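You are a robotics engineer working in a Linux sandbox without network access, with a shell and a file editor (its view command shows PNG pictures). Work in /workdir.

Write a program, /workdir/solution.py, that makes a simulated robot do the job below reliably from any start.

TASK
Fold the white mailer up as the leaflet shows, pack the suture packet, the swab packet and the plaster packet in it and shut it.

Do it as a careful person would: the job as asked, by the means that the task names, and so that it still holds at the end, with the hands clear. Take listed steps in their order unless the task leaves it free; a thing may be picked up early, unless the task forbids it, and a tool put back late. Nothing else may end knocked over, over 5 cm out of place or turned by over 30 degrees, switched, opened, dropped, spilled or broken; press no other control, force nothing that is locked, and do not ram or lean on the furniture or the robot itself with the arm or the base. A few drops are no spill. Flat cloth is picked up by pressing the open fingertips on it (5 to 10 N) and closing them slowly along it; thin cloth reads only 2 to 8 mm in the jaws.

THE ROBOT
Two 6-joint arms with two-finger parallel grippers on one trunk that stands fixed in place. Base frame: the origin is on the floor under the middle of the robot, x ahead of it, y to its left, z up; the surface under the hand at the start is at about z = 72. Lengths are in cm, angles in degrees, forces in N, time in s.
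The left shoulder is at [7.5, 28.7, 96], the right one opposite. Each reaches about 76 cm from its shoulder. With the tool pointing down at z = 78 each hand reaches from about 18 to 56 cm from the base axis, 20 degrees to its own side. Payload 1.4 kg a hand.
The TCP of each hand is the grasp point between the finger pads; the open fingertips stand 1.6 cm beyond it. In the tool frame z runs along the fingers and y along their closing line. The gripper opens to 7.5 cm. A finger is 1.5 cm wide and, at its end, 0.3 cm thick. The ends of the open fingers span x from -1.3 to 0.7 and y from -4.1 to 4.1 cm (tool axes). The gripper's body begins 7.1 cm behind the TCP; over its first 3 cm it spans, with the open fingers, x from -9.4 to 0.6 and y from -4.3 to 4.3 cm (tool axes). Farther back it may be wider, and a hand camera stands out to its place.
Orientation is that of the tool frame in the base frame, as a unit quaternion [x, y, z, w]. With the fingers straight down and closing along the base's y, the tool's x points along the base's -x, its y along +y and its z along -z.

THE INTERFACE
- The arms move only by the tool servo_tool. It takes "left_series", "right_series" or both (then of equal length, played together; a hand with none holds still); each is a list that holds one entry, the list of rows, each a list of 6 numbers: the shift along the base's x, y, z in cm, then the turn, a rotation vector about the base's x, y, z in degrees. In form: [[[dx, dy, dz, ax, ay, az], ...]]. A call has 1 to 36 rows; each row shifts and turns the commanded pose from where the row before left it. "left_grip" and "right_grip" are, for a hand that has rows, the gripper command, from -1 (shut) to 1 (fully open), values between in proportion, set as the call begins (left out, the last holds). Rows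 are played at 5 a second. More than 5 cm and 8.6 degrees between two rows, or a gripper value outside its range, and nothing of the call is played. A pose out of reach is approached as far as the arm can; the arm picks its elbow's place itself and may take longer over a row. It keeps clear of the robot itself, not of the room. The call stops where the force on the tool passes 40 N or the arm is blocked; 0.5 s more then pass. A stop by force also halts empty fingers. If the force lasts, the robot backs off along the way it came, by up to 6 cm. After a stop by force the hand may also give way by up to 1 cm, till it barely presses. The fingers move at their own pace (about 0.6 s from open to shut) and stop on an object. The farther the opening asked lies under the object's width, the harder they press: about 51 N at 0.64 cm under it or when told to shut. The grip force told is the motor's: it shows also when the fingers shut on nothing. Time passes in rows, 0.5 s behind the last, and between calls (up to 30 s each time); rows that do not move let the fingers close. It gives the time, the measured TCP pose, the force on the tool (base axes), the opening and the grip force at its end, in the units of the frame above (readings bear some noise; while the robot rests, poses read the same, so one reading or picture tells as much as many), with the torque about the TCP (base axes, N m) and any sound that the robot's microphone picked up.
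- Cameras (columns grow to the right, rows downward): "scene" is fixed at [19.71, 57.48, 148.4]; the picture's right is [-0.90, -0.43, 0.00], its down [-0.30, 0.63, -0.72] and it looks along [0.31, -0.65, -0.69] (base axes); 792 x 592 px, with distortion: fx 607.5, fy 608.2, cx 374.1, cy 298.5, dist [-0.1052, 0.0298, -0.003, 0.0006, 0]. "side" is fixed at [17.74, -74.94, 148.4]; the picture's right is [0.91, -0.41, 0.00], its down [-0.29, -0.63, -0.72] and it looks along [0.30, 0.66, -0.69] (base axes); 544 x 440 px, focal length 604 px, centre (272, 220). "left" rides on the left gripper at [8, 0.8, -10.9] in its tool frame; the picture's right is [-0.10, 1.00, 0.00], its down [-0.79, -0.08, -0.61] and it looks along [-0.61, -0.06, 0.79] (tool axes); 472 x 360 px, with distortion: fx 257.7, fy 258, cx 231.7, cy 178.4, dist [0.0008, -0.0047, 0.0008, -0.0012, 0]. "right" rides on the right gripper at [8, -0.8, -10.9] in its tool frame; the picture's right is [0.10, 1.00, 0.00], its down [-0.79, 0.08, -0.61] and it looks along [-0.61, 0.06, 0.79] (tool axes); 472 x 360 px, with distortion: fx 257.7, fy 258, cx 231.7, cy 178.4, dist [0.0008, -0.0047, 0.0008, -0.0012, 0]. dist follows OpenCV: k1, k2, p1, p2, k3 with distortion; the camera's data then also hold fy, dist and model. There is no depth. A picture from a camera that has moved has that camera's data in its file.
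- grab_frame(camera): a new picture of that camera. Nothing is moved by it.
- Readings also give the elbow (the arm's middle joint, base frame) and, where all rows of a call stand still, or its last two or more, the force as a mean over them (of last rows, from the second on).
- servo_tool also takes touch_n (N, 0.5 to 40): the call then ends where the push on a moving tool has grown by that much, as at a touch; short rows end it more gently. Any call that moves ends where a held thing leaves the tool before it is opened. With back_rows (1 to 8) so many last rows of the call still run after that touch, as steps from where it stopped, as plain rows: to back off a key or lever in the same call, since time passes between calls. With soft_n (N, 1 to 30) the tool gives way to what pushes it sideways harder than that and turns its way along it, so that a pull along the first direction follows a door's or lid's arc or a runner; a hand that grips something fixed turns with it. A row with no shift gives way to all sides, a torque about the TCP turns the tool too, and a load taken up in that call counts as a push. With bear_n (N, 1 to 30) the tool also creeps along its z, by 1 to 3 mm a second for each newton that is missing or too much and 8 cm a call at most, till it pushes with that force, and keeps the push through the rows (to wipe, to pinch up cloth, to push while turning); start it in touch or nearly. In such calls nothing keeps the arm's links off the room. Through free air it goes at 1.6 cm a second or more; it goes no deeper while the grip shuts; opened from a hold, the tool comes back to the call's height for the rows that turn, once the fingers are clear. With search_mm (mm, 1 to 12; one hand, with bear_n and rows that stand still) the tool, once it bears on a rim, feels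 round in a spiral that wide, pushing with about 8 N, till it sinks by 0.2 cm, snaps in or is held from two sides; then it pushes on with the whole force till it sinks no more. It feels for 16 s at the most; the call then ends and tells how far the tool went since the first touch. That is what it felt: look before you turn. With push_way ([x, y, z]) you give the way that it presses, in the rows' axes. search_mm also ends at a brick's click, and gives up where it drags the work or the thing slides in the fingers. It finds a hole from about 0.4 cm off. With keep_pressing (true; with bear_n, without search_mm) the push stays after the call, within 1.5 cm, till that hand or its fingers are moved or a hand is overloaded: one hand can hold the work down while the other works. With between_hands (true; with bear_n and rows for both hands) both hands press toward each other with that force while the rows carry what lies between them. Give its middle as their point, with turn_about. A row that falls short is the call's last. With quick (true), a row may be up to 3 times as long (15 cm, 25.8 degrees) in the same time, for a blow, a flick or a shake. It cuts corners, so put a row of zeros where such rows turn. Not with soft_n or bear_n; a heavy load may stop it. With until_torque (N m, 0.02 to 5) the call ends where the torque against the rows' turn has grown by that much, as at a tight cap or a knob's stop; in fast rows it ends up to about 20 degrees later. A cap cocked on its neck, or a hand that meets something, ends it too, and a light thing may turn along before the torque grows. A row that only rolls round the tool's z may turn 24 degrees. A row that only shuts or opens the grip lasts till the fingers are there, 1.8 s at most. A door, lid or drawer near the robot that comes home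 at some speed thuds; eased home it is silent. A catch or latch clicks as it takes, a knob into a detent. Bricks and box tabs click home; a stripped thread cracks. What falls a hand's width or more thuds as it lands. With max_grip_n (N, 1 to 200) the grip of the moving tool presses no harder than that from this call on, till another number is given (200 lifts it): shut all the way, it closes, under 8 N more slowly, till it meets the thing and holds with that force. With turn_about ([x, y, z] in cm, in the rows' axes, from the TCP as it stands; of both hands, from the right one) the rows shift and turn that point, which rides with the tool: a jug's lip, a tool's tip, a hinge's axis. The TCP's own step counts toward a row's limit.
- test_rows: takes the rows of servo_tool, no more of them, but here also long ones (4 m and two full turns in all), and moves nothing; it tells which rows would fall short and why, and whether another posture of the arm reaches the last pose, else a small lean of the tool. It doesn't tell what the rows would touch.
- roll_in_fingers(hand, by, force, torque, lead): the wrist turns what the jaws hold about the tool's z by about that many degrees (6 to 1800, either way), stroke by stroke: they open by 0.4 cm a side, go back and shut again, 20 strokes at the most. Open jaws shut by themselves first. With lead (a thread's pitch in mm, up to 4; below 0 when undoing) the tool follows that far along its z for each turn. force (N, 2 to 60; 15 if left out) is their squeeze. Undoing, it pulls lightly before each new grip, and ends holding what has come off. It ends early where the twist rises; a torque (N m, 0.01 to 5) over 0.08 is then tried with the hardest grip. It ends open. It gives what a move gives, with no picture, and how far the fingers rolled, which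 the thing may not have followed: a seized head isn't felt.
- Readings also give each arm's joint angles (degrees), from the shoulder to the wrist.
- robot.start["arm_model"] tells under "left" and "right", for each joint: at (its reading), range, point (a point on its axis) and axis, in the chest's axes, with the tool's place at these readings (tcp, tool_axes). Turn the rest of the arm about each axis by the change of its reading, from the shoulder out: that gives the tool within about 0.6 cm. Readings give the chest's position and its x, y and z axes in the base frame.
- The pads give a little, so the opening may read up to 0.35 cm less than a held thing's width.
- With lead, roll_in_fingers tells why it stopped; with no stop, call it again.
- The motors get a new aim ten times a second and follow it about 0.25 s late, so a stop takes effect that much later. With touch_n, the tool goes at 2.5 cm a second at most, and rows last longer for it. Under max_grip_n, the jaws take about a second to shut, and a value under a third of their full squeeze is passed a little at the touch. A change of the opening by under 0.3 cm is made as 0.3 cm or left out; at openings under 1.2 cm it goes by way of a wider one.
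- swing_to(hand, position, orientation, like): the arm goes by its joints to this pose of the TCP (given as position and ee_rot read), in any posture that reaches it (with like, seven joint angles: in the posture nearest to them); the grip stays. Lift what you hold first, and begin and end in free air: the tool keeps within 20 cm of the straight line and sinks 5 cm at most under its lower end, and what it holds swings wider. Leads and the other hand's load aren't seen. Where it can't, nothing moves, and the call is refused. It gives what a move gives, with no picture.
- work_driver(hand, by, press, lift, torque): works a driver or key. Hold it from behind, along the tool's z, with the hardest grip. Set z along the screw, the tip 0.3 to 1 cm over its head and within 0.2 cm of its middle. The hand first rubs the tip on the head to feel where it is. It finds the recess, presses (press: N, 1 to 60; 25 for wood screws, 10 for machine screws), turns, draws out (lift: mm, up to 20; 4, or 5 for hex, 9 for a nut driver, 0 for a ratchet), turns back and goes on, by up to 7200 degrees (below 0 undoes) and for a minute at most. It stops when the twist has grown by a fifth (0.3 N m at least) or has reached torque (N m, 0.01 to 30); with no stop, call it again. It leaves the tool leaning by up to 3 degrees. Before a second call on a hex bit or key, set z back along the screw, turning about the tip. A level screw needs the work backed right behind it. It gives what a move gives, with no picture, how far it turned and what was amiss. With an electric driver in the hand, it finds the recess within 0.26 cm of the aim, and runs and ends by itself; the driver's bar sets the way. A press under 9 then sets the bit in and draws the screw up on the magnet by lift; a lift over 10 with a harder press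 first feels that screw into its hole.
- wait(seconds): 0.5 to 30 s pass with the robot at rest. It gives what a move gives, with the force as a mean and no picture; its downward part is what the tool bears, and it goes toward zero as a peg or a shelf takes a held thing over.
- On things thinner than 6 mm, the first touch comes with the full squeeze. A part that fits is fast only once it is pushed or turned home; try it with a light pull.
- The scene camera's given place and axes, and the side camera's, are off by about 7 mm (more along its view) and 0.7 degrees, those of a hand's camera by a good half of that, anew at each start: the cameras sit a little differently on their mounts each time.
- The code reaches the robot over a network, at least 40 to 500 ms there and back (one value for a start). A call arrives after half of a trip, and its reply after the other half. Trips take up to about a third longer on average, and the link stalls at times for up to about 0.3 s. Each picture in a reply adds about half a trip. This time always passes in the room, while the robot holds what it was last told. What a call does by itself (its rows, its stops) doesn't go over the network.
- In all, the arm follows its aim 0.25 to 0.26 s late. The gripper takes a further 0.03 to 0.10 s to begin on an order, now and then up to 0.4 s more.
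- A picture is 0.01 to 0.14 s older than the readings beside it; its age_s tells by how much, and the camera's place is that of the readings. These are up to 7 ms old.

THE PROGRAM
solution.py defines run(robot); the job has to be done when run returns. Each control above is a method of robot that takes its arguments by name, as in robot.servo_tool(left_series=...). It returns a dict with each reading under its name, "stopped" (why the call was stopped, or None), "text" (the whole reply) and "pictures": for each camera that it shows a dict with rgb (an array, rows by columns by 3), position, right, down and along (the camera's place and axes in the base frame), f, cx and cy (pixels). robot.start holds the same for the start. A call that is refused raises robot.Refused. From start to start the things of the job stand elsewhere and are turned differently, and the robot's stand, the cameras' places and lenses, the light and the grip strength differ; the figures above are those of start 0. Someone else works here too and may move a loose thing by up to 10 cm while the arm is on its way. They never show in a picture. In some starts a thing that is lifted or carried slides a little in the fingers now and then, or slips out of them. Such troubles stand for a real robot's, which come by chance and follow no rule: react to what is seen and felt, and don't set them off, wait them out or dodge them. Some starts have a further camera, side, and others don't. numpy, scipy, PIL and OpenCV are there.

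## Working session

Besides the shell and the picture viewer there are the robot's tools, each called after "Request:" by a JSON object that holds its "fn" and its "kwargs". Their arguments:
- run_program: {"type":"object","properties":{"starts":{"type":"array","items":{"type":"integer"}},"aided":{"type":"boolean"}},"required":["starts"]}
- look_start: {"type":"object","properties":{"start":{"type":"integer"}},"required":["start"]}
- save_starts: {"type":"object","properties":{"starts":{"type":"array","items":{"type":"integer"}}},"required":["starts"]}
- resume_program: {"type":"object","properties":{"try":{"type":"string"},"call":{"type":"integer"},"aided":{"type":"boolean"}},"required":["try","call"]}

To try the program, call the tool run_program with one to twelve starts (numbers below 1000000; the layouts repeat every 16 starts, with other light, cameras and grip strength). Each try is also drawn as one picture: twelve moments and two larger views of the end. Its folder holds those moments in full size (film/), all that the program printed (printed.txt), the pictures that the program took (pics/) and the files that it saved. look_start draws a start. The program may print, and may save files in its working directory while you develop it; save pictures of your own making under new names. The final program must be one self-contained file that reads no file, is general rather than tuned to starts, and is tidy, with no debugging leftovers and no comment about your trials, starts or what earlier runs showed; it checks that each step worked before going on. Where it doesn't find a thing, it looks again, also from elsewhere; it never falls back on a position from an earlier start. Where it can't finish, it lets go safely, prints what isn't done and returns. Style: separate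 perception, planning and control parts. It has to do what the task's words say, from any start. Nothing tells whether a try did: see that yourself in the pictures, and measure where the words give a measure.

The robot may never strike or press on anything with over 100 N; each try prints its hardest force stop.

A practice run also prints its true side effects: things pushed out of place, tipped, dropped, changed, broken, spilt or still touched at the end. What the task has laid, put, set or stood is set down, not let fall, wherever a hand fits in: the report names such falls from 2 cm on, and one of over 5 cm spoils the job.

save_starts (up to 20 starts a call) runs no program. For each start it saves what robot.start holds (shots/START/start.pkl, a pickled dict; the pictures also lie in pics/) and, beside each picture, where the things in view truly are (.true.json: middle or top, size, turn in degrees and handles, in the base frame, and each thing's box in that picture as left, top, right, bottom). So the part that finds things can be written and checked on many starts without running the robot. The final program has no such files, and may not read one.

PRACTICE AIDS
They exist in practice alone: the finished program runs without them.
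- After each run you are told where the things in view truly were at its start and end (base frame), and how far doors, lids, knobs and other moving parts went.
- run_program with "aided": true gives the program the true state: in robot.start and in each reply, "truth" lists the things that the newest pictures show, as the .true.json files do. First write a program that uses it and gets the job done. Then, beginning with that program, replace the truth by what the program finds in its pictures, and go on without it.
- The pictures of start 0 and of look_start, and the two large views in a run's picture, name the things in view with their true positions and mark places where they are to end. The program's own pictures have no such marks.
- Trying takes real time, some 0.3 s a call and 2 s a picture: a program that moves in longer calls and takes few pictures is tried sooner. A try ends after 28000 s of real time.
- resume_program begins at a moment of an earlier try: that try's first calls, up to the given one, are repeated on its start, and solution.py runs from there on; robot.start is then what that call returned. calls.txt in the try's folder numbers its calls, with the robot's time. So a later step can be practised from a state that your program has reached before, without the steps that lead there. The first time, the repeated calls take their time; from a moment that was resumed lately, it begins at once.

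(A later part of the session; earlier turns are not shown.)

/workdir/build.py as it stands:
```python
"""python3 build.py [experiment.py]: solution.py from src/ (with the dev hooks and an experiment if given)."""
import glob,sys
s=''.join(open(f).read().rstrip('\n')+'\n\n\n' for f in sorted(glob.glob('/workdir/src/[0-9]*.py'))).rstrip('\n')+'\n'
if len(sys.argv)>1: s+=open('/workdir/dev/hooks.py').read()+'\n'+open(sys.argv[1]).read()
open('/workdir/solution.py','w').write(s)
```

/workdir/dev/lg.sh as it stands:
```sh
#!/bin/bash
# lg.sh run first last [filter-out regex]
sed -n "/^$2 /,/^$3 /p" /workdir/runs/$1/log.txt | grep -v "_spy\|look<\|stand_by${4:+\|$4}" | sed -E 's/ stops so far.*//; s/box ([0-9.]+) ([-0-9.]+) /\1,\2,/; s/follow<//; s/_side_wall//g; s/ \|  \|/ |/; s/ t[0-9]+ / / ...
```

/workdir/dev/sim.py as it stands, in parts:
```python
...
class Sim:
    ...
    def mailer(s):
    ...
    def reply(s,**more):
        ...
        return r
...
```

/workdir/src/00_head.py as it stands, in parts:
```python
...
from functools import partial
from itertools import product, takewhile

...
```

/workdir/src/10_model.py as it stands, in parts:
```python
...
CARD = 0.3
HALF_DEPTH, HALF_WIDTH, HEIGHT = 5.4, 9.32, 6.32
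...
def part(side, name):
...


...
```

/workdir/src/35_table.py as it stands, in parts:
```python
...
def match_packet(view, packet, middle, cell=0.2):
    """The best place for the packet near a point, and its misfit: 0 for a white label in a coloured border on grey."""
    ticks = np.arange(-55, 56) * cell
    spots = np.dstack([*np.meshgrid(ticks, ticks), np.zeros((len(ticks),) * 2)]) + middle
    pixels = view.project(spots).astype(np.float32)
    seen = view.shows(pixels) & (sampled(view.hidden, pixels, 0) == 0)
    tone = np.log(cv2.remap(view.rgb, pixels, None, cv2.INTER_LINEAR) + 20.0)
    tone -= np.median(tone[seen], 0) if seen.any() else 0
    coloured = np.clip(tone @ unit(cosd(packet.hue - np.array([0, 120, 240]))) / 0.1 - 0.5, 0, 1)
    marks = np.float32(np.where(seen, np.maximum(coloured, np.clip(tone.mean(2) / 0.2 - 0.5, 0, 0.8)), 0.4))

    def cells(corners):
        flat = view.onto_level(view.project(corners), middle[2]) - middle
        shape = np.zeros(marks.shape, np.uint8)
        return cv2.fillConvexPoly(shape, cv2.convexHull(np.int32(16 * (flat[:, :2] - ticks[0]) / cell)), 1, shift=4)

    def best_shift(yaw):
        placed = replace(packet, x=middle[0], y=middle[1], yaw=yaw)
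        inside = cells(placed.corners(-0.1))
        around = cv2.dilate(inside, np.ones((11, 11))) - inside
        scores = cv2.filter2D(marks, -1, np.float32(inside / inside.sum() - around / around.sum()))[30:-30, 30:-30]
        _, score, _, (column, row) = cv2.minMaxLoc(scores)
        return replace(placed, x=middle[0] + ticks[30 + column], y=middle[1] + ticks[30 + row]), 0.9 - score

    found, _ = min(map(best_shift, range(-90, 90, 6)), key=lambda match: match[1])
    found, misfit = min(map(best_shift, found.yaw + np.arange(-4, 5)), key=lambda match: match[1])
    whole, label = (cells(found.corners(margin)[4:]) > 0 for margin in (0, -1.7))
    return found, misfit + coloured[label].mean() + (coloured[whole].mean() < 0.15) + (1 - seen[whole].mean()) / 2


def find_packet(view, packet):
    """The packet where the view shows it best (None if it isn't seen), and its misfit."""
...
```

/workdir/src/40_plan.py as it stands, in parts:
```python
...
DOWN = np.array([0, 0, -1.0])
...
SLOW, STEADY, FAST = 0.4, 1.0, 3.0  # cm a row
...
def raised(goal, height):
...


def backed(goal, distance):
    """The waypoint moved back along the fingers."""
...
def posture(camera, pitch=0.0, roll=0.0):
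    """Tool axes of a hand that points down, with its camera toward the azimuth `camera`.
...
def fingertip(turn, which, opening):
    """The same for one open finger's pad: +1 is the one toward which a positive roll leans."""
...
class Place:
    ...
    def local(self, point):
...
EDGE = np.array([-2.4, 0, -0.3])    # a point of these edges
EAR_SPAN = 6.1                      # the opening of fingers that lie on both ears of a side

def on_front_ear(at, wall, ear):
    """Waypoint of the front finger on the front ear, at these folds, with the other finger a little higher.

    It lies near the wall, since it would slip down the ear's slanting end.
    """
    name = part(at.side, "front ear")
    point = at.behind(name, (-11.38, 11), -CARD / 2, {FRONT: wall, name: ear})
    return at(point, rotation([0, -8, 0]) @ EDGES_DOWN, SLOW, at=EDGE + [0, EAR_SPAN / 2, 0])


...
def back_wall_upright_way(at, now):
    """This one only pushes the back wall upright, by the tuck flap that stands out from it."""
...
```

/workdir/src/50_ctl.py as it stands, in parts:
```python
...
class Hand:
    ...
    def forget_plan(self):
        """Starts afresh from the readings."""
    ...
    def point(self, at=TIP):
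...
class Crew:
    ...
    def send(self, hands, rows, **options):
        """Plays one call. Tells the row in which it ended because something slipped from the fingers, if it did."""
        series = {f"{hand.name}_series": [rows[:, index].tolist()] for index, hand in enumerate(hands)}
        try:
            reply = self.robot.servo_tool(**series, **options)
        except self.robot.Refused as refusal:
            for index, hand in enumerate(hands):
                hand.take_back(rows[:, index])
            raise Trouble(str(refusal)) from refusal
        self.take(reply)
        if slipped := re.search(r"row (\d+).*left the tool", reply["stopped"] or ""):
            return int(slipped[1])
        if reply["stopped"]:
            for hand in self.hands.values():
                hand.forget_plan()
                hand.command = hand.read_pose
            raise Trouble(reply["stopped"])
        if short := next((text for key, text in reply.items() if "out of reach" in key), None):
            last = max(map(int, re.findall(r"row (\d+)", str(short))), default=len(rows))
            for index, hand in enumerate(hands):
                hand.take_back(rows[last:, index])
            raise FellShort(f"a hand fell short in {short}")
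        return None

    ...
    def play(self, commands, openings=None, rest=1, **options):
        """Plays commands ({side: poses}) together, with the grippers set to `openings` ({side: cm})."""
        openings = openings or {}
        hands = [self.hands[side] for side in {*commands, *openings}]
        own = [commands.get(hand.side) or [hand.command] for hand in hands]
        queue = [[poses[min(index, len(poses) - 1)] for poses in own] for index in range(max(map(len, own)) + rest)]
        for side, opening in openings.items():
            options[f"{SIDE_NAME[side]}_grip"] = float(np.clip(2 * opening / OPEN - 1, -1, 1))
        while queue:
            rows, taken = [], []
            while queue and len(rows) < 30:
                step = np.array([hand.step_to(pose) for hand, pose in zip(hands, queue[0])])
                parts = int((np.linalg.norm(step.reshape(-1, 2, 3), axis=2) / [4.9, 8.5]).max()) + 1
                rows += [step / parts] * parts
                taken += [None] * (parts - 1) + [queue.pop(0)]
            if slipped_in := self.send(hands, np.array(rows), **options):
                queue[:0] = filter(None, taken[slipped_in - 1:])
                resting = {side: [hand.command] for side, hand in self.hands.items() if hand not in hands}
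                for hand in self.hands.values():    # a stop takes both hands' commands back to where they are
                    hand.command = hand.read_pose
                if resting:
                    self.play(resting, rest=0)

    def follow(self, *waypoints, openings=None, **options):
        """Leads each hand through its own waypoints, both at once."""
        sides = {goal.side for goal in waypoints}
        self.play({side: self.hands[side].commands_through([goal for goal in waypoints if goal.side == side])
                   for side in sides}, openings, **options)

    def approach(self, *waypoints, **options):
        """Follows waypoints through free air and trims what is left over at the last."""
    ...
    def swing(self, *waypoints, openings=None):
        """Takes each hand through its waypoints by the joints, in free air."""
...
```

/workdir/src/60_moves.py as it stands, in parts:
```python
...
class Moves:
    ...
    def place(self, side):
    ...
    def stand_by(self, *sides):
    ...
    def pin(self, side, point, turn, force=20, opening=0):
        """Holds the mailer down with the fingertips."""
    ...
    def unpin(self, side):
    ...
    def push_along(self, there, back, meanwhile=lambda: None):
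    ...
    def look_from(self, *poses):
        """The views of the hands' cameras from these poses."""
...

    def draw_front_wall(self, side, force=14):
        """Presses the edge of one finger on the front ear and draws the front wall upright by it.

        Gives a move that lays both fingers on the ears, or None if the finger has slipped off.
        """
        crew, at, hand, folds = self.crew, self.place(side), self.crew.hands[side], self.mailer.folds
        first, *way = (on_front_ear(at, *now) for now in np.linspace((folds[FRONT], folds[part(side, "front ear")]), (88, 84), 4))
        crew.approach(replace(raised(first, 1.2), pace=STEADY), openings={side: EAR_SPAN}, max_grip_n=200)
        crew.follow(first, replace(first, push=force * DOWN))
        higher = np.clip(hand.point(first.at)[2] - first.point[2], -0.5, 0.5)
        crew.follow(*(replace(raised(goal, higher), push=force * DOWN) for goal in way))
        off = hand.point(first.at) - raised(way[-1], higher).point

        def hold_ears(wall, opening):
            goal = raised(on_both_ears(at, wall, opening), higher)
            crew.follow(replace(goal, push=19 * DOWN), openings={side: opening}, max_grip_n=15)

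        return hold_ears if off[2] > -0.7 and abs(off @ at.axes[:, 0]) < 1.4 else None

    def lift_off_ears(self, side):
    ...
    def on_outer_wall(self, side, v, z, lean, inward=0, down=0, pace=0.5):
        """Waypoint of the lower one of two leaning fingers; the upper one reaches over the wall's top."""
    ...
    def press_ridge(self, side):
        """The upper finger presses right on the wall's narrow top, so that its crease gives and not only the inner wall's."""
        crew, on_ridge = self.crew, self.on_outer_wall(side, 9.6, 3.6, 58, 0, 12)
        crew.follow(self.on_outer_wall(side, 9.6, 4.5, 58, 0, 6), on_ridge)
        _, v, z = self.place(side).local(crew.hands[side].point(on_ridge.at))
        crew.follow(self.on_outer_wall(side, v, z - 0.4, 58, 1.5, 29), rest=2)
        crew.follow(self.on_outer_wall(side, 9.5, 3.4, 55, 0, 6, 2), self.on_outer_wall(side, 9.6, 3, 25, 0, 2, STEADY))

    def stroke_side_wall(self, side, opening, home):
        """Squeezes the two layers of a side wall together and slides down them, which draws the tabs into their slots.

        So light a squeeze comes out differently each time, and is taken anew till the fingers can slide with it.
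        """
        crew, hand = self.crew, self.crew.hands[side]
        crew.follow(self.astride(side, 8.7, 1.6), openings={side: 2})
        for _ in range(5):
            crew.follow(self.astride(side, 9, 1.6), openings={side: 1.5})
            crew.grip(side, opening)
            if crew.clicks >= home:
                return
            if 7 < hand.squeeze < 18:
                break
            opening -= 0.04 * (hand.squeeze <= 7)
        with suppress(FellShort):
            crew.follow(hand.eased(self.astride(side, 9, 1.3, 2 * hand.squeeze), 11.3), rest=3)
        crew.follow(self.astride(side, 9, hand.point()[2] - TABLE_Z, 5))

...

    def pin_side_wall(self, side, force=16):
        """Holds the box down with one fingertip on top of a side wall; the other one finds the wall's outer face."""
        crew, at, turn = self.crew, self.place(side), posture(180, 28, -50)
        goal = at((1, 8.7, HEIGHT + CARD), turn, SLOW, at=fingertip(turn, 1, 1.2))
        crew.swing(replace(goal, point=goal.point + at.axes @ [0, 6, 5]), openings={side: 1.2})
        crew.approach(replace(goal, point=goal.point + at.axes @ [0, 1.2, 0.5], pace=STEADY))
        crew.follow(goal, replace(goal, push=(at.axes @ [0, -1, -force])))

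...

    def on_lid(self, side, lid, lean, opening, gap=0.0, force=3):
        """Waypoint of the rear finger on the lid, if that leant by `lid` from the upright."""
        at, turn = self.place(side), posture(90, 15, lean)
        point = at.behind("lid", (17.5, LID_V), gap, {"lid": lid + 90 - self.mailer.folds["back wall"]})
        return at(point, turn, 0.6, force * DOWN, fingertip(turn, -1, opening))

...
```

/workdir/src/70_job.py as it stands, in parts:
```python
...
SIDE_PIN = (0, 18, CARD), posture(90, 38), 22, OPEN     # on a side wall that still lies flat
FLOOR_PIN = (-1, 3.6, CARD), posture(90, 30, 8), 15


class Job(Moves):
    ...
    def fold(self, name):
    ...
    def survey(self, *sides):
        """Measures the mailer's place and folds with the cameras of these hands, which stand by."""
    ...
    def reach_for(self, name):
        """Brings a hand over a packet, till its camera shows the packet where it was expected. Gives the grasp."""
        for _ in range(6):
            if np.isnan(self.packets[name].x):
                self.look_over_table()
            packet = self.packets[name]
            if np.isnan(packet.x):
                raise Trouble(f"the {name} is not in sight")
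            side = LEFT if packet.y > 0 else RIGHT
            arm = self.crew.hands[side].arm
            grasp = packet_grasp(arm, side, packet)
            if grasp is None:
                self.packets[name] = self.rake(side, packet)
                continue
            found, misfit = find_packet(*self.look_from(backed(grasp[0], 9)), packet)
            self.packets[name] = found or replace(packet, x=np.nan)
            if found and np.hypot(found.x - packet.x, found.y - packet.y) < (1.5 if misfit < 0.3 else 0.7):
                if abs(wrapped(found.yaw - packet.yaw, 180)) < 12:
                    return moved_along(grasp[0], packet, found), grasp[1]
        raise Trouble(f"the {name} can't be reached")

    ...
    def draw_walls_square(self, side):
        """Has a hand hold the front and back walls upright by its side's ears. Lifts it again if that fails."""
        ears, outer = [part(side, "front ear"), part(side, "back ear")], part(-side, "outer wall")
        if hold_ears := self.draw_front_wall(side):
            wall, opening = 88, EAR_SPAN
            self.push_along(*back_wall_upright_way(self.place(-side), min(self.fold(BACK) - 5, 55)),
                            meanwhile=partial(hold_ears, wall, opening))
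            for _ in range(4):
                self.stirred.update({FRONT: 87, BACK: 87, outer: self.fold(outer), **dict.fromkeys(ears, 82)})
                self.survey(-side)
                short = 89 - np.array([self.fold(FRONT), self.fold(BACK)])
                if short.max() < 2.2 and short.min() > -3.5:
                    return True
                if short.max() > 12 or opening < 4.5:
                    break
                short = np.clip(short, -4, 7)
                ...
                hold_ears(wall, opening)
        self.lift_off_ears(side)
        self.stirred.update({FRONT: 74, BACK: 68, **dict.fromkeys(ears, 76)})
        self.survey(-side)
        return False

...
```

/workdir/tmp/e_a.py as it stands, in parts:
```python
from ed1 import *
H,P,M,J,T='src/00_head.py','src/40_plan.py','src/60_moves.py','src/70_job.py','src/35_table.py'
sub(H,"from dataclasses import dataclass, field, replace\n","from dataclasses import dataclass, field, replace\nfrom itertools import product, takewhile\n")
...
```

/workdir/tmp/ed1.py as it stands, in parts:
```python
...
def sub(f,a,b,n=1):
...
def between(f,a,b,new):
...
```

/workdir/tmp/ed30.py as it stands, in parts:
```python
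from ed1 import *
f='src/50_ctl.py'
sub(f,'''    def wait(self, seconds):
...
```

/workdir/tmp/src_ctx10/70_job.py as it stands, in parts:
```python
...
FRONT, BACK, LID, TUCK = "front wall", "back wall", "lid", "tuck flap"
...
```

```bash
cd /workdir && cat > tmp/ed2.py <<'EOF'
from ed1 import *
sub('src/00_head.py','from itertools import product, takewhile','from itertools import cycle, product, takewhile')
# A
sub('src/40_plan.py','EAR_SPAN = 6.1 ','EAR_SPAN = 5.5 ')
sub('src/40_plan.py','(-11.38, 11), -CARD / 2','(-11.38, 11.6), -CARD / 2')
sub('src/40_plan.py','It lies near the wall, since it would slip down the ear\'s slanting end.','Nearer the wall it would press that open, and farther off it would slip down the ear\'s slanting end.')
between('src/60_moves.py','    def draw_front_wall(','        def hold_ears(wall, opening):','''    def draw_front_wall(self, side):
        """Presses the edge of one finger on the front ear and draws the front wall upright by it.

        Gives a move that lays both fingers on the ears, or None if the finger has slipped off.
        """
        crew, at, hand, folds = self.crew, self.place(side), self.crew.hands[side], self.mailer.folds
        first, *way = (on_front_ear(at, *now) for now in np.linspace((folds[FRONT], folds[part(side, "front ear")]), (88, 84), 4))
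        crew.approach(replace(first, point=first.point + at.axes @ [-1, 0, 2.2], pace=STEADY), raised(first, 1),
                      openings={side: EAR_SPAN}, max_grip_n=200)
        crew.follow(replace(first, push=at.axes @ [1.5, 0, 0]), replace(first, push=at.axes @ [3, 0, -8]))
        higher = np.clip(hand.point(first.at)[2] - first.point[2], -0.5, 0.5)
        if (hand.point(first.at) - first.point) @ at.axes[:, 0] < -0.9:
            return None
        crew.follow(*(replace(raised(goal, higher), push=at.axes @ push) for goal, push in zip(way, ([3, 0, -11], [2, 0, -14], [0, 0, -14]))))
        off = hand.point(first.at) - raised(way[-1], higher).point

''')
between('src/70_job.py','        if hold_ears := self.draw_front_wall(side):','        self.lift_off_ears(side)\n        self.stirred.update({FRONT: 74','''        self.pin(-side, *FLOOR_PIN)
        if not (hold_ears := self.draw_front_wall(side)):
            self.lift_off_ears(side)
        self.unpin(-side)
        if hold_ears:
            wall, opening = 88, EAR_SPAN
            self.push_along(*back_wall_upright_way(self.place(-side), min(self.fold(BACK) - 5, 55)),
                            meanwhile=partial(hold_ears, wall, opening))
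            for _ in range(5):
                self.stirred.update({FRONT: 87, BACK: 87, outer: self.fold(outer), **dict.fromkeys(ears, 82)})
                self.survey(-side)
                short = SQUARE - [self.fold(FRONT), self.fold(BACK)]
                if np.abs(short).max() < 2.2:
                    return True
                if short.max() > 12 or opening < 3.9:
                    break
                short = np.clip(short, -4, 7)
                wall, opening = wall + short[0], opening - 0.107 * short.sum()
                hold_ears(wall, opening)
            self.lift_off_ears(side)
''')
sub('src/70_job.py','            self.lift_off_ears(side)\n        self.lift_off_ears(side)\n','            self.lift_off_ears(side)\n')
sub('src/70_job.py','FLOOR_PIN = (-1, 3.6, CARD), posture(90, 30, 8), 15\n','''FLOOR_PIN = (-1, 3.6, CARD), posture(90, 30, 8), 15
SQUARE = np.array([88, 87.3])       # front and back wall: farther in they bar a side wall's top, farther out their ears do
''')
# C
between('src/60_moves.py','    def pin_side_wall(','    def on_lid(','''    def on_side_wall(self, side, point, opening, push=(0, 0, 0), pace=SLOW):
        """Waypoint of the upper one of two leaning fingers."""
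        turn = posture(180, 28, -50)
        return self.place(side)(point, turn, pace, push, fingertip(turn, 1, opening))

    def pin_side_wall(self, side):
        """Holds the box down with one fingertip on top of a side wall; the other one finds the wall's outer face."""
        crew, top = self.crew, np.array([1, 8.7, HEIGHT + CARD])
        crew.swing(self.on_side_wall(side, top + [0, 6, 5], 1.2), openings={side: 1.2})
        crew.approach(self.on_side_wall(side, top + [0, 1.2, 0.5], 1.2, pace=STEADY))
        crew.follow(self.on_side_wall(side, top, 1.2), self.on_side_wall(side, top, 1.2, (0, -1, -16)))

    def let_go_of_side_wall(self, side):
        """The wall is wedged between the fingers, so they open before they rise."""
        crew = self.crew
        top = self.place(side).local(crew.hands[side].point(self.on_side_wall(side, np.zeros(3), 1.2).at))
        for opening, force in ((2.2, 10), (3.2, 5), (4.2, 0)):
            crew.follow(self.on_side_wall(side, top, opening, force * DOWN, STEADY), openings={side: opening})
        crew.follow(*(self.on_side_wall(side, top + shift, 4.2, pace=pace)
                      for shift, pace in (([0, 0.6, 1.2], SLOW), ([0, 2.5, 3], STEADY), ([0, 7, 5], FAST))))
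        self.stand_by(side)

''')
# D
sub('src/35_table.py','''    return found, misfit + coloured[label].mean() + (coloured[whole].mean() < 0.15) + (1 - seen[whole].mean()) / 2''',
'''    return found, misfit + coloured[label].mean() + max(1 - coloured[whole].mean() / 0.15, 0) + (1 - seen[whole].mean()) / 2''')
sub('src/70_job.py','''            found, misfit = find_packet(*self.look_from(backed(grasp[0], 9)), packet)
''','''            for height in (0, 9):
                found, misfit = find_packet(*self.look_from(raised(backed(grasp[0], 9), height)), packet)
                if found:
                    break
''')
# E
between('src/50_ctl.py','        if slipped := re.search(','        if short := next(','''        if stop := reply["stopped"]:
            slipped = re.search(r"row (\\d+).*left the tool", stop)
            resting = {side: [hand.command] for side, hand in self.hands.items() if hand not in hands}
            for hand in self.hands.values():    # a stop takes both hands' commands back to where they are
                hand.command = hand.read_pose
            if resting and (slipped or "blocked" in stop):
                self.play(resting, rest=0)
                for hand in hands:
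                    hand.command = hand.read_pose
            if slipped:
                return int(slipped[1])
            for hand in hands if "blocked" in stop else self.hands.values():
                hand.forget_plan()
            raise (FellShort if "blocked" in stop else Trouble)(stop)
''')
between('src/50_ctl.py','''                resting = {side: [hand.command] for side, hand in self.hands.items() if hand not in hands}
                for hand in self.hands.values():    # a stop takes both hands' commands back to where they are
                    hand.command = hand.read_pose
                if resting:''','\n    def follow(','')
sub('src/50_ctl.py','''                self.play(resting, rest=0)
                for hand in hands:
                    hand.command = hand.read_pose
''','''                self.play(resting, rest=0)
''')
sub('src/60_moves.py','''        crew.follow(self.on_outer_wall(side, v, z - 0.4, 58, 1.5, 29), rest=2)
''','''        with suppress(FellShort):
            crew.follow(self.on_outer_wall(side, v, z - 0.4, 58, 1.5, 29), rest=2)
''')
EOF
PYTHONPATH=tmp python3 tmp/ed2.py && sed -n '/def send/,/def follow/p' src/50_ctl.py && sed -n '/def draw_walls_square/,/def raise_side_wall/p' src/70_job.py; W=170 dev/lg.sh 054_start59 280 300 'look<\|swing'
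```

```text
    def send(self, hands, rows, **options):
        """Plays one call. Tells the row in which it ended because something slipped from the fingers, if it did."""
        series = {f"{hand.name}_series": [rows[:, index].tolist()] for index, hand in enumerate(hands)}
        try:
            reply = self.robot.servo_tool(**series, **options)
        except self.robot.Refused as refusal:
            for index, hand in enumerate(hands):
                hand.take_back(rows[:, index])
            raise Trouble(str(refusal)) from refusal
        self.take(reply)
        if stop := reply["stopped"]:
            slipped = re.search(r"row (\d+).*left the tool", stop)
            resting = {side: [hand.command] for side, hand in self.hands.items() if hand not in hands}
            for hand in self.hands.values():    # a stop takes both hands' commands back to where they are
                hand.command = hand.read_pose
            if resting and (slipped or "blocked" in stop):
                self.play(resting, rest=0)
            if slipped:
                return int(slipped[1])
            for hand in hands if "blocked" in stop else self.hands.values():
                hand.forget_plan()
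            raise (FellShort if "blocked" in stop else Trouble)(stop)
        if short := next((text for key, text in reply.items() if "out of reach" in key), None):
            last = max(map(int, re.findall(r"row (\d+)", str(short))), default=len(rows))
            for index, hand in enumerate(hands):
                hand.take_back(rows[last:, index])
            raise FellShort(f"a hand fell short in {short}")
        return None

    def take(self, reply):
        for hand in self.hands.values():
            hand.read(reply)
        self.clicks += str(reply.get("heard")).count("click")

    def play(self, commands, openings=None, rest=1, **options):
        """Plays commands ({side: poses}) together, with the grippers set to `openings` ({side: cm})."""
        openings = openings or {}
        hands = [self.hands[side] for side in {*commands, *openings}]
        own = [commands.get(hand.side) or [hand.command] for hand in hands]
        queue = [[poses[min(index, len(poses) - 1)] for poses in own] for index in range(max(map(len, own)) + rest)]
        for side, opening in openings.items():
            options[f"{SIDE_NAME[side]}_grip"] = float(np.clip(2 * opening / OPEN - 1, -1, 1))
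        while queue:
            rows, taken = [], []
            while queue and len(rows) < 30:
                step = np.array([hand.step_to(pose) for hand, pose in zip(hands, queue[0])])
                parts = int((np.linalg.norm(step.reshape(-1, 2, 3), axis=2) / [4.9, 8.5]).max()) + 1
                rows += [step / parts] * parts
                taken += [None] * (parts - 1) + [queue.pop(0)]
            if slipped_in := self.send(hands, np.array(rows), **options):
                queue[:0] = filter(None, taken[slipped_in - 1:])

    def follow(self, *waypoints, openings=None, **options):
    def draw_walls_square(self, side):
        """Has a hand hold the front and back walls upright by its side's ears. Lifts it again if that fails."""
        ears, outer = [part(side, "front ear"), part(side, "back ear")], part(-side, "outer wall")
        self.pin(-side, *FLOOR_PIN)
        if not (hold_ears := self.draw_front_wall(side)):
            self.lift_off_ears(side)
        self.unpin(-side)
        if hold_ears:
            wall, opening = 88, EAR_SPAN
            self.push_along(*back_wall_upright_way(self.place(-side), min(self.fold(BACK) - 5, 55)),
                            meanwhile=partial(hold_ears, wall, opening))
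            for _ in range(5):
                self.stirred.update({FRONT: 87, BACK: 87, outer: self.fold(outer), **dict.fromkeys(ears, 82)})
                self.survey(-side)
                short = SQUARE - [self.fold(FRONT), self.fold(BACK)]
                if np.abs(short).max() < 2.2:
                    return True
                if short.max() > 12 or opening < 3.9:
                    break
                short = np.clip(short, -4, 7)
                wall, opening = wall + short[0], opening - 0.107 * short.sum()
                hold_ears(wall, opening)
            self.lift_off_ears(side)
        self.stirred.update({FRONT: 74, BACK: 68, **dict.fromkeys(ears, 76)})
        self.survey(-side)
        return False

    @contextmanager
    def walls_square(self, side):
        self.come_over_ears(side)
        with self.holding(side, self.let_go_of_ears):
            if not any(self.draw_walls_square(side) for _ in range(3)):
                raise Trouble("the walls don't come square")
            yield

    def raise_side_wall(self, side):
280 send<follow 43.0,0.7,-3 | r [-1.6 24.2 3.3] F[2 1 -3] op0.0
281 send<follow 43.0,0.7,-3 | Rfe=85 Rbe=86 Rout=48 | r [-1.6 15.1 7. ] F[-2 -2 4] op0.0
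282 send<follow 43.0,0.7,-3 | Rfe=90 Rbe=90 Rout=90 Rtop=10 Rin=38 | r [-1.2 9.6 5.8] F[4 -10 -7] op3.2
283 send<follow 43.0,0.7,-2 | Rtop=29 Rin=92 | r [-1.5 9.4 3.7] F[3 -1 -14] op3.3 g5
284 send<follow 43.0,0.7,-2 | Rout=86 Rtop=80 Rin=52 | r [-1.3 9.3 3.9] F[1 -2 -6] op3.4 g9 STOP 5 arm was blocked (hand on something outside); the commanded pose is now 
285 send<follow 43.1,1.1,-2 | front=84 Rfe=86 Rbe=87 Rout=72 Rtop=51 | r [-0.8 9.6 4.6] F[-2 -1 -1] op5.9
286 send<follow 42.8,1.0,-4 | back=77 Rfe=81 Rbe=81 Rout=50 Rtop=43 | r [-2.8 12.7 5.5] F[-1 0 2] op5.9
287 send<follow 42.8,1.0,-4 | Rtop=40 Rin=47 | r [-2.7 12.7 13.4] F[1 0 3] op5.9
289 send<follow 42.8,1.0,-4 | front=78 | l [-1.1 9.6 8.6] F[0 0 2] op6.6
290 send<follow 42.8,1.0,-4 | l [-2.3 13.8 10.6] F[0 1 2] op6.6
292 TROUBLE stopped in row 5 arm was blocked (hand on something outside); the commanded pose is now the measured one
296 SEEN 2v 10.1s 0.89/651 d -0.04 0.06 0.3 
296 MARK locking a side wall
299 send<follow 42.8,1.0,-4 | l [-4.7 9.3 7.7] F[-1 -1 0] op6.1
300 send<follow 42.8,1.0,-4 | l [-5.2 9.3 6.2] F[-1 -1 -14] op6.0
```

```bash
cd /workdir && python3 build.py dev/e8.py && cat dev/load.py | head -20; sed -n '/^def make/,$p' dev/sim.py; cat tmp/r3.py; cat tmp/w1.py | head -20
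```

```text
"""exec the src parts into one namespace for offline tests"""
import glob,sys
sys.path.insert(0,'/workdir/dev')
for _f in sorted(glob.glob('/workdir/src/[0-9]*.py')): exec(compile(open(_f).read(),_f,'exec'),globals())
np.set_printoptions(precision=2,suppress=True,linewidth=200)
def overlay(view,mailer,span=3,k=2):
    im=cv2.resize(view.rgb[:,:,::-1],None,fx=k,fy=k,interpolation=cv2.INTER_CUBIC); o=Outline(view,mailer); off,f=o.match(span)
    for p,a,b in zip(o.pixels,off,f): cv2.circle(im,tuple(np.int32(((p+.5)*k-.5)*16)),20,(0,200,0) if b and abs(a)<1.3 else (0,0,255),-1,16,4)
    return im
def make(mailer,verbose=True,noise=0,seed=0,lag=.5,**kw):
    "a Job on a fresh sim, located by the truth"
    import load
    load.SAG[:]=0; load.FLEX[:]=0; load.BACKLASH[:]=0
    sim=Sim(mailer,lag=1,**kw); job=Job(sim); rng=np.random.default_rng(seed); last={}
    def locate(*a,**k):
        m=sim.mailer(); e=rng.normal(size=3)*noise*[.5,.5,2]; job.mailer=Mailer(m.x+e[0],m.y+e[1],m.yaw+e[2],{n:v+rng.normal()*noise*8 for n,v in m.folds.items()})
    for hand in job.crew.hands.values(): hand.arm.errors[12:15]=rng.normal(size=3)*noise; hand.arm.errors[3:6]=rng.normal(size=3)*noise
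    job.locate=locate; locate(); take=job.crew.take
    def logged(r):
        m=sim.mailer(); ch={n:v for n,v in m.folds.items() if abs(v-last.get(n,mailer.folds[n]))>2}; last.update(ch)
        if verbose and (ch or sim.touch or sim.guard): print(f"{sim.n} t{r['t']:.0f} box {m.x:.1f} {m.y:.1f} {m.yaw:.1f}{' TILT%.0f'%sim.tilt if sim.tilt>2 else ''} |",' '.join(f'{short(n)}={v:.0f}' for n,v in ch.items()),'|',' '.join(f'{k}:{v:.1f}' for k,v in sim.touch.items()),*sim.guard,r.get('heard',''))
        return take(r)
    job.crew.take=logged
    return sim,job

def step(sim,job,label,fn,ok=()):
    "runs fn; prints the state after it, and the hand contacts (max force), those of other parts than fingers marked"
    T={}; G={}; take=job.crew.take; m0=sim.mailer(); top=dict(m0.folds); tilt=[0]; n0=sim.n+1; S=[]
    def logged(r):
        for k,v in sim.touch.items():
            a,b=k.split('>'); k=(a[0] if a[2:4] in('fa','fb') else '!'+a if '.' in a else a)+'>'+b
            if v>T.get(k,(0,))[0]: T[k]=(v,sim.n)
        for g in sim.guard: _,d,*w=g.split(); w='-'.join(w); G[w]=min(G.get(w,(9,)),(float(d),sim.n))
        m=sim.mailer(); tilt[0]=max(tilt[0],sim.tilt); S.extend([r['heard']] if r.get('heard') else []); return take(r)
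    job.crew.take=logged; f0=len(sim.film); job.locate()
    try: fn()
    except Trouble as e: print('  TROUBLE',e)
    job.crew.take=take; m=sim.mailer(); Q=np.degrees([q[sim.ca] for _,q in sim.film[f0:]]).reshape(-1,len(CREASES))
    ch=[f'{short(n)}={m.folds[n]:.0f}({lo:.0f}..{hi:.0f})' for n,lo,hi in zip(CREASES,Q.min(0),Q.max(0)) if hi-lo>6] if len(Q) else []
    print(f"{label} [{n0}-{sim.n}] t{sim.d.time:.0f} box {m.x:.1f} {m.y:.1f} {m.yaw:.0f}{' T%d'%tilt[0] if tilt[0]>2 else ''}",*ch,'|',*[f'{k}:{v:.0f}@{n}' for k,(v,n) in T.items() if k not in ok and v>.3],*[f'G:{k}={d}@{n}' for k,(d,n) in G.items()],*S)
"kinematic dry run of the whole flow on the layouts; perception replaced by the truth"
import sys; sys.path.insert(0,'/workdir/dev')
from kinbot import *
from top import *
import load
ideal()
def dry(n,whole=False,T=None):
    T=T or truth(n); m=T['white mailer']; M=Mailer(*m['centre'][:2],wrapped(m['yaw']+90)); bot=KinBot(n); job=Job(bot); crew=job.crew
    W={p.name:replace(p,x=T[p.name]['centre'][0],y=T[p.name]['centre'][1],yaw=wrapped(T[p.name]['yaw'],180)) for p in PACKETS}; W0=dict(W); log=[]
    st=start(n); fixed=[View(st['pictures'][c]) for c in crew.fixed_cameras]
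    for v in fixed: aim_roughly(v,M,3.2); fit_edges([v],M,(8,5,3,3),camera=(1,1))
    crew.look=lambda c:None
    def bearings():
        bot.label='cal'; crew.swing(*map(parked,SIDES))
        for side in SIDES: job.look_from(*calibration_looks(M,side),parked(side))
        job.mailer=M; job.look_over_table(); job.bare=bare_table(fixed,M); edge=[30.5,26.5,26.5,26,21,21,30.5,23,21,30.5,25,35.7,30,26,20.5,28.5][n%16]; job.bare&=MAP_X>edge+1; job.station=np.array([np.clip(edge+6.4,36,43),0,0])
    def over():
        for side in SIDES: job.look_from(*table_looks(side))
        job.packets={k:W[k] for k in job.packets}
    def survey(*s): job.mailer=refolded(job.mailer.with_folds(job.stirred),{}); job.stirred={}
    job.get_bearings=bearings; job.look_over_table=over; job.survey=survey; job.check_hold=lambda *a:0
    load.find_packet=lambda v,p:(W[p.name],.1); load.shows_inside=lambda *a:True
    def wrap(name,after=None):
        f=getattr(job,name)
        def g(*a):
            bot.label=name; r=f(*a)
            if after: after(r,*a)
            return r
        setattr(job,name,g)
    def raked(r,side,p): W[p.name]=r; log.append('rake '+p.name[:3])
    def aside(r,name,_): W[name]=job.packets[name]; log.append(f'{name[:3]}->{W[name].x:.0f},{W[name].y:.0f}')
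    wrap('rake',raked); wrap('move_aside',aside); wrap('drag',lambda r,s,sh:log.append(f'drag{s}')); wrap('pack'); wrap('slide',lambda r,w,a:log.append(f'slide{w[0].side}>{a.yaw:.0f}')); wrap('pinch_fold',lambda r,p,now:log.append(f'pin{p.side},{p.crease[1]},{p.camera},{p.pitch[1]}') if p.crease[0]<0 and now<5 else 0)
    wrap('reach_for',lambda r,name:log.append(f'p{r[1]}'))
    for k in 'crease_inner_wall raise_front_wall raise_back_wall fold_ears lock_side_wall fold_wing fold_tuck_flap lower_lid press_lid_home'.split(): wrap(k)
    ch=job.crew.grip
    def grip(side,op,*a,**k): bot.hold[SIDE_NAME[side]]=.3; return ch(side,op,*a,**k)
    crew.grip=grip; bot.hold=dict(left=.3,right=.3)
    try:
        if whole: job.do()
        else:
            bearings(); job.stand_by(*SIDES); job.achieve('lay',job.is_in_place,job.put_in_place,tries=12); job.station[0]=max(41,job.station[0]); job.mailer=Mailer(job.station[0],0,0,{k:0 if k in(LID,TUCK) or 'wing' in k else 90 for k in CREASES})
            for k in list(job.packets): job.pack(k)
    except (Trouble,GiveUp) as e: log.append(f'FAIL {e}')
    # clearance of the standing box while fetching packets
    B={k:v for k,v in zip(PANELS,job.mailer.corners()) if k in('lid','left lid wing','right lid wing','tuck flap')}; near=(9,)
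    if not whole:
      for _,l,q,g in bot.trace[::2]:
        if l in('pack','reach_for') and _>n_drag(bot):
            for h in q: near=min(near,geo.nearest({k:v for k,v in geo.arm_parts(geo.KIN[h],h,q[h],g[h]).items() if k!='upper'},B,3)[:3],key=lambda x:x[0])
    print(n,f't{bot.t:.0f} x{job.station[0]:.0f}',*log,{k:float(v) for k,v in bot.guard.items() if v<2},'box',np.round(near[0],1),near[1:],flush=True)
    im=from_above(fixed[0],fixed[0].rgb)[0][...,::-1].copy(); im[job.bare]=im[job.bare]*[.7,1,.7]; nd=needed_room(M,np.array([36,0,0])); im[nd]=im[nd]*[.8,.8,1]
    im[cells_under([p.corners() for p in W.values()])]=255,0,0
    return cv2.resize(im[:19:-1,::-1],None,fx=1.5,fy=1.5)
def n_drag(bot): return max([t[0] for t in bot.trace if t[1]=='slide']+[0])+3
if __name__=='__main__':
    ims=[dry(int(n),'w' in sys.argv) for n in sys.argv[1:] if n!='w']
    while len(ims)%4: ims.append(ims[0]*0)
    cv2.imwrite(f'/workdir/tmp/m{int(sys.argv[1])//8}.png',np.vstack([np.hstack(ims[i:i+4]) for i in range(0,len(ims),4)]))
import sys; sys.path.insert(0,'/workdir/dev')
from sim import *
def trial(ratio,state,noise=0,seed=0,verbose=False,mu=1.0,pic=False):
    sim,job=make(Mailer(41.5,0,0,folds(front=88,back=88,fe=80,be=80,Lout=90,Ltop=90,Lin=90,**state)),verbose=verbose,noise=noise,seed=seed,mu=mu)
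    sim.check=verbose; sim.My[CREASES.index('right wall top')]*=ratio; sim.top[CREASES.index('right wall top')]=max(30,sim.top[CREASES.index('right wall top')])
    job.survey=job.locate
    job.stand_by(*SIDES); job.pin(LEFT,*FLOOR_PIN)
    step(sim,job,f'r{ratio} n{noise} mu{mu} roll',lambda:job.roll_side_wall(RIGHT),ok=('l>floor',))
    n=sim.n
    if verbose: step(sim,job,'   seat',lambda:job.seat_side_wall(RIGHT),ok=('l>floor',))
    if pic: sim.strip(n-3,n+1,12,eye=(-40,-3,6),at=(0,-9,6),f=800)
A=dict(Rout=32,Rtop=2,Rin=20); B=dict(Rout=50,Rtop=34,Rin=70); C=dict(Rout=48,Rtop=50,Rin=62)
if __name__=='__main__':
    if sys.argv[1]=='a':
        for r in(.9,1.2,1.5): trial(r,A)
        for k in range(4): trial(1.2,A,.25,k,mu=(.5,1)[k%2])
    else:
        trial(1.2,B,verbose=True,pic=True); trial(1.2,C)
        for k in range(4): trial(1.2,B,.25,k,mu=(.5,1)[k%2])
def trace(ratio,state,mu=1.0,noise=0,seed=0):
```

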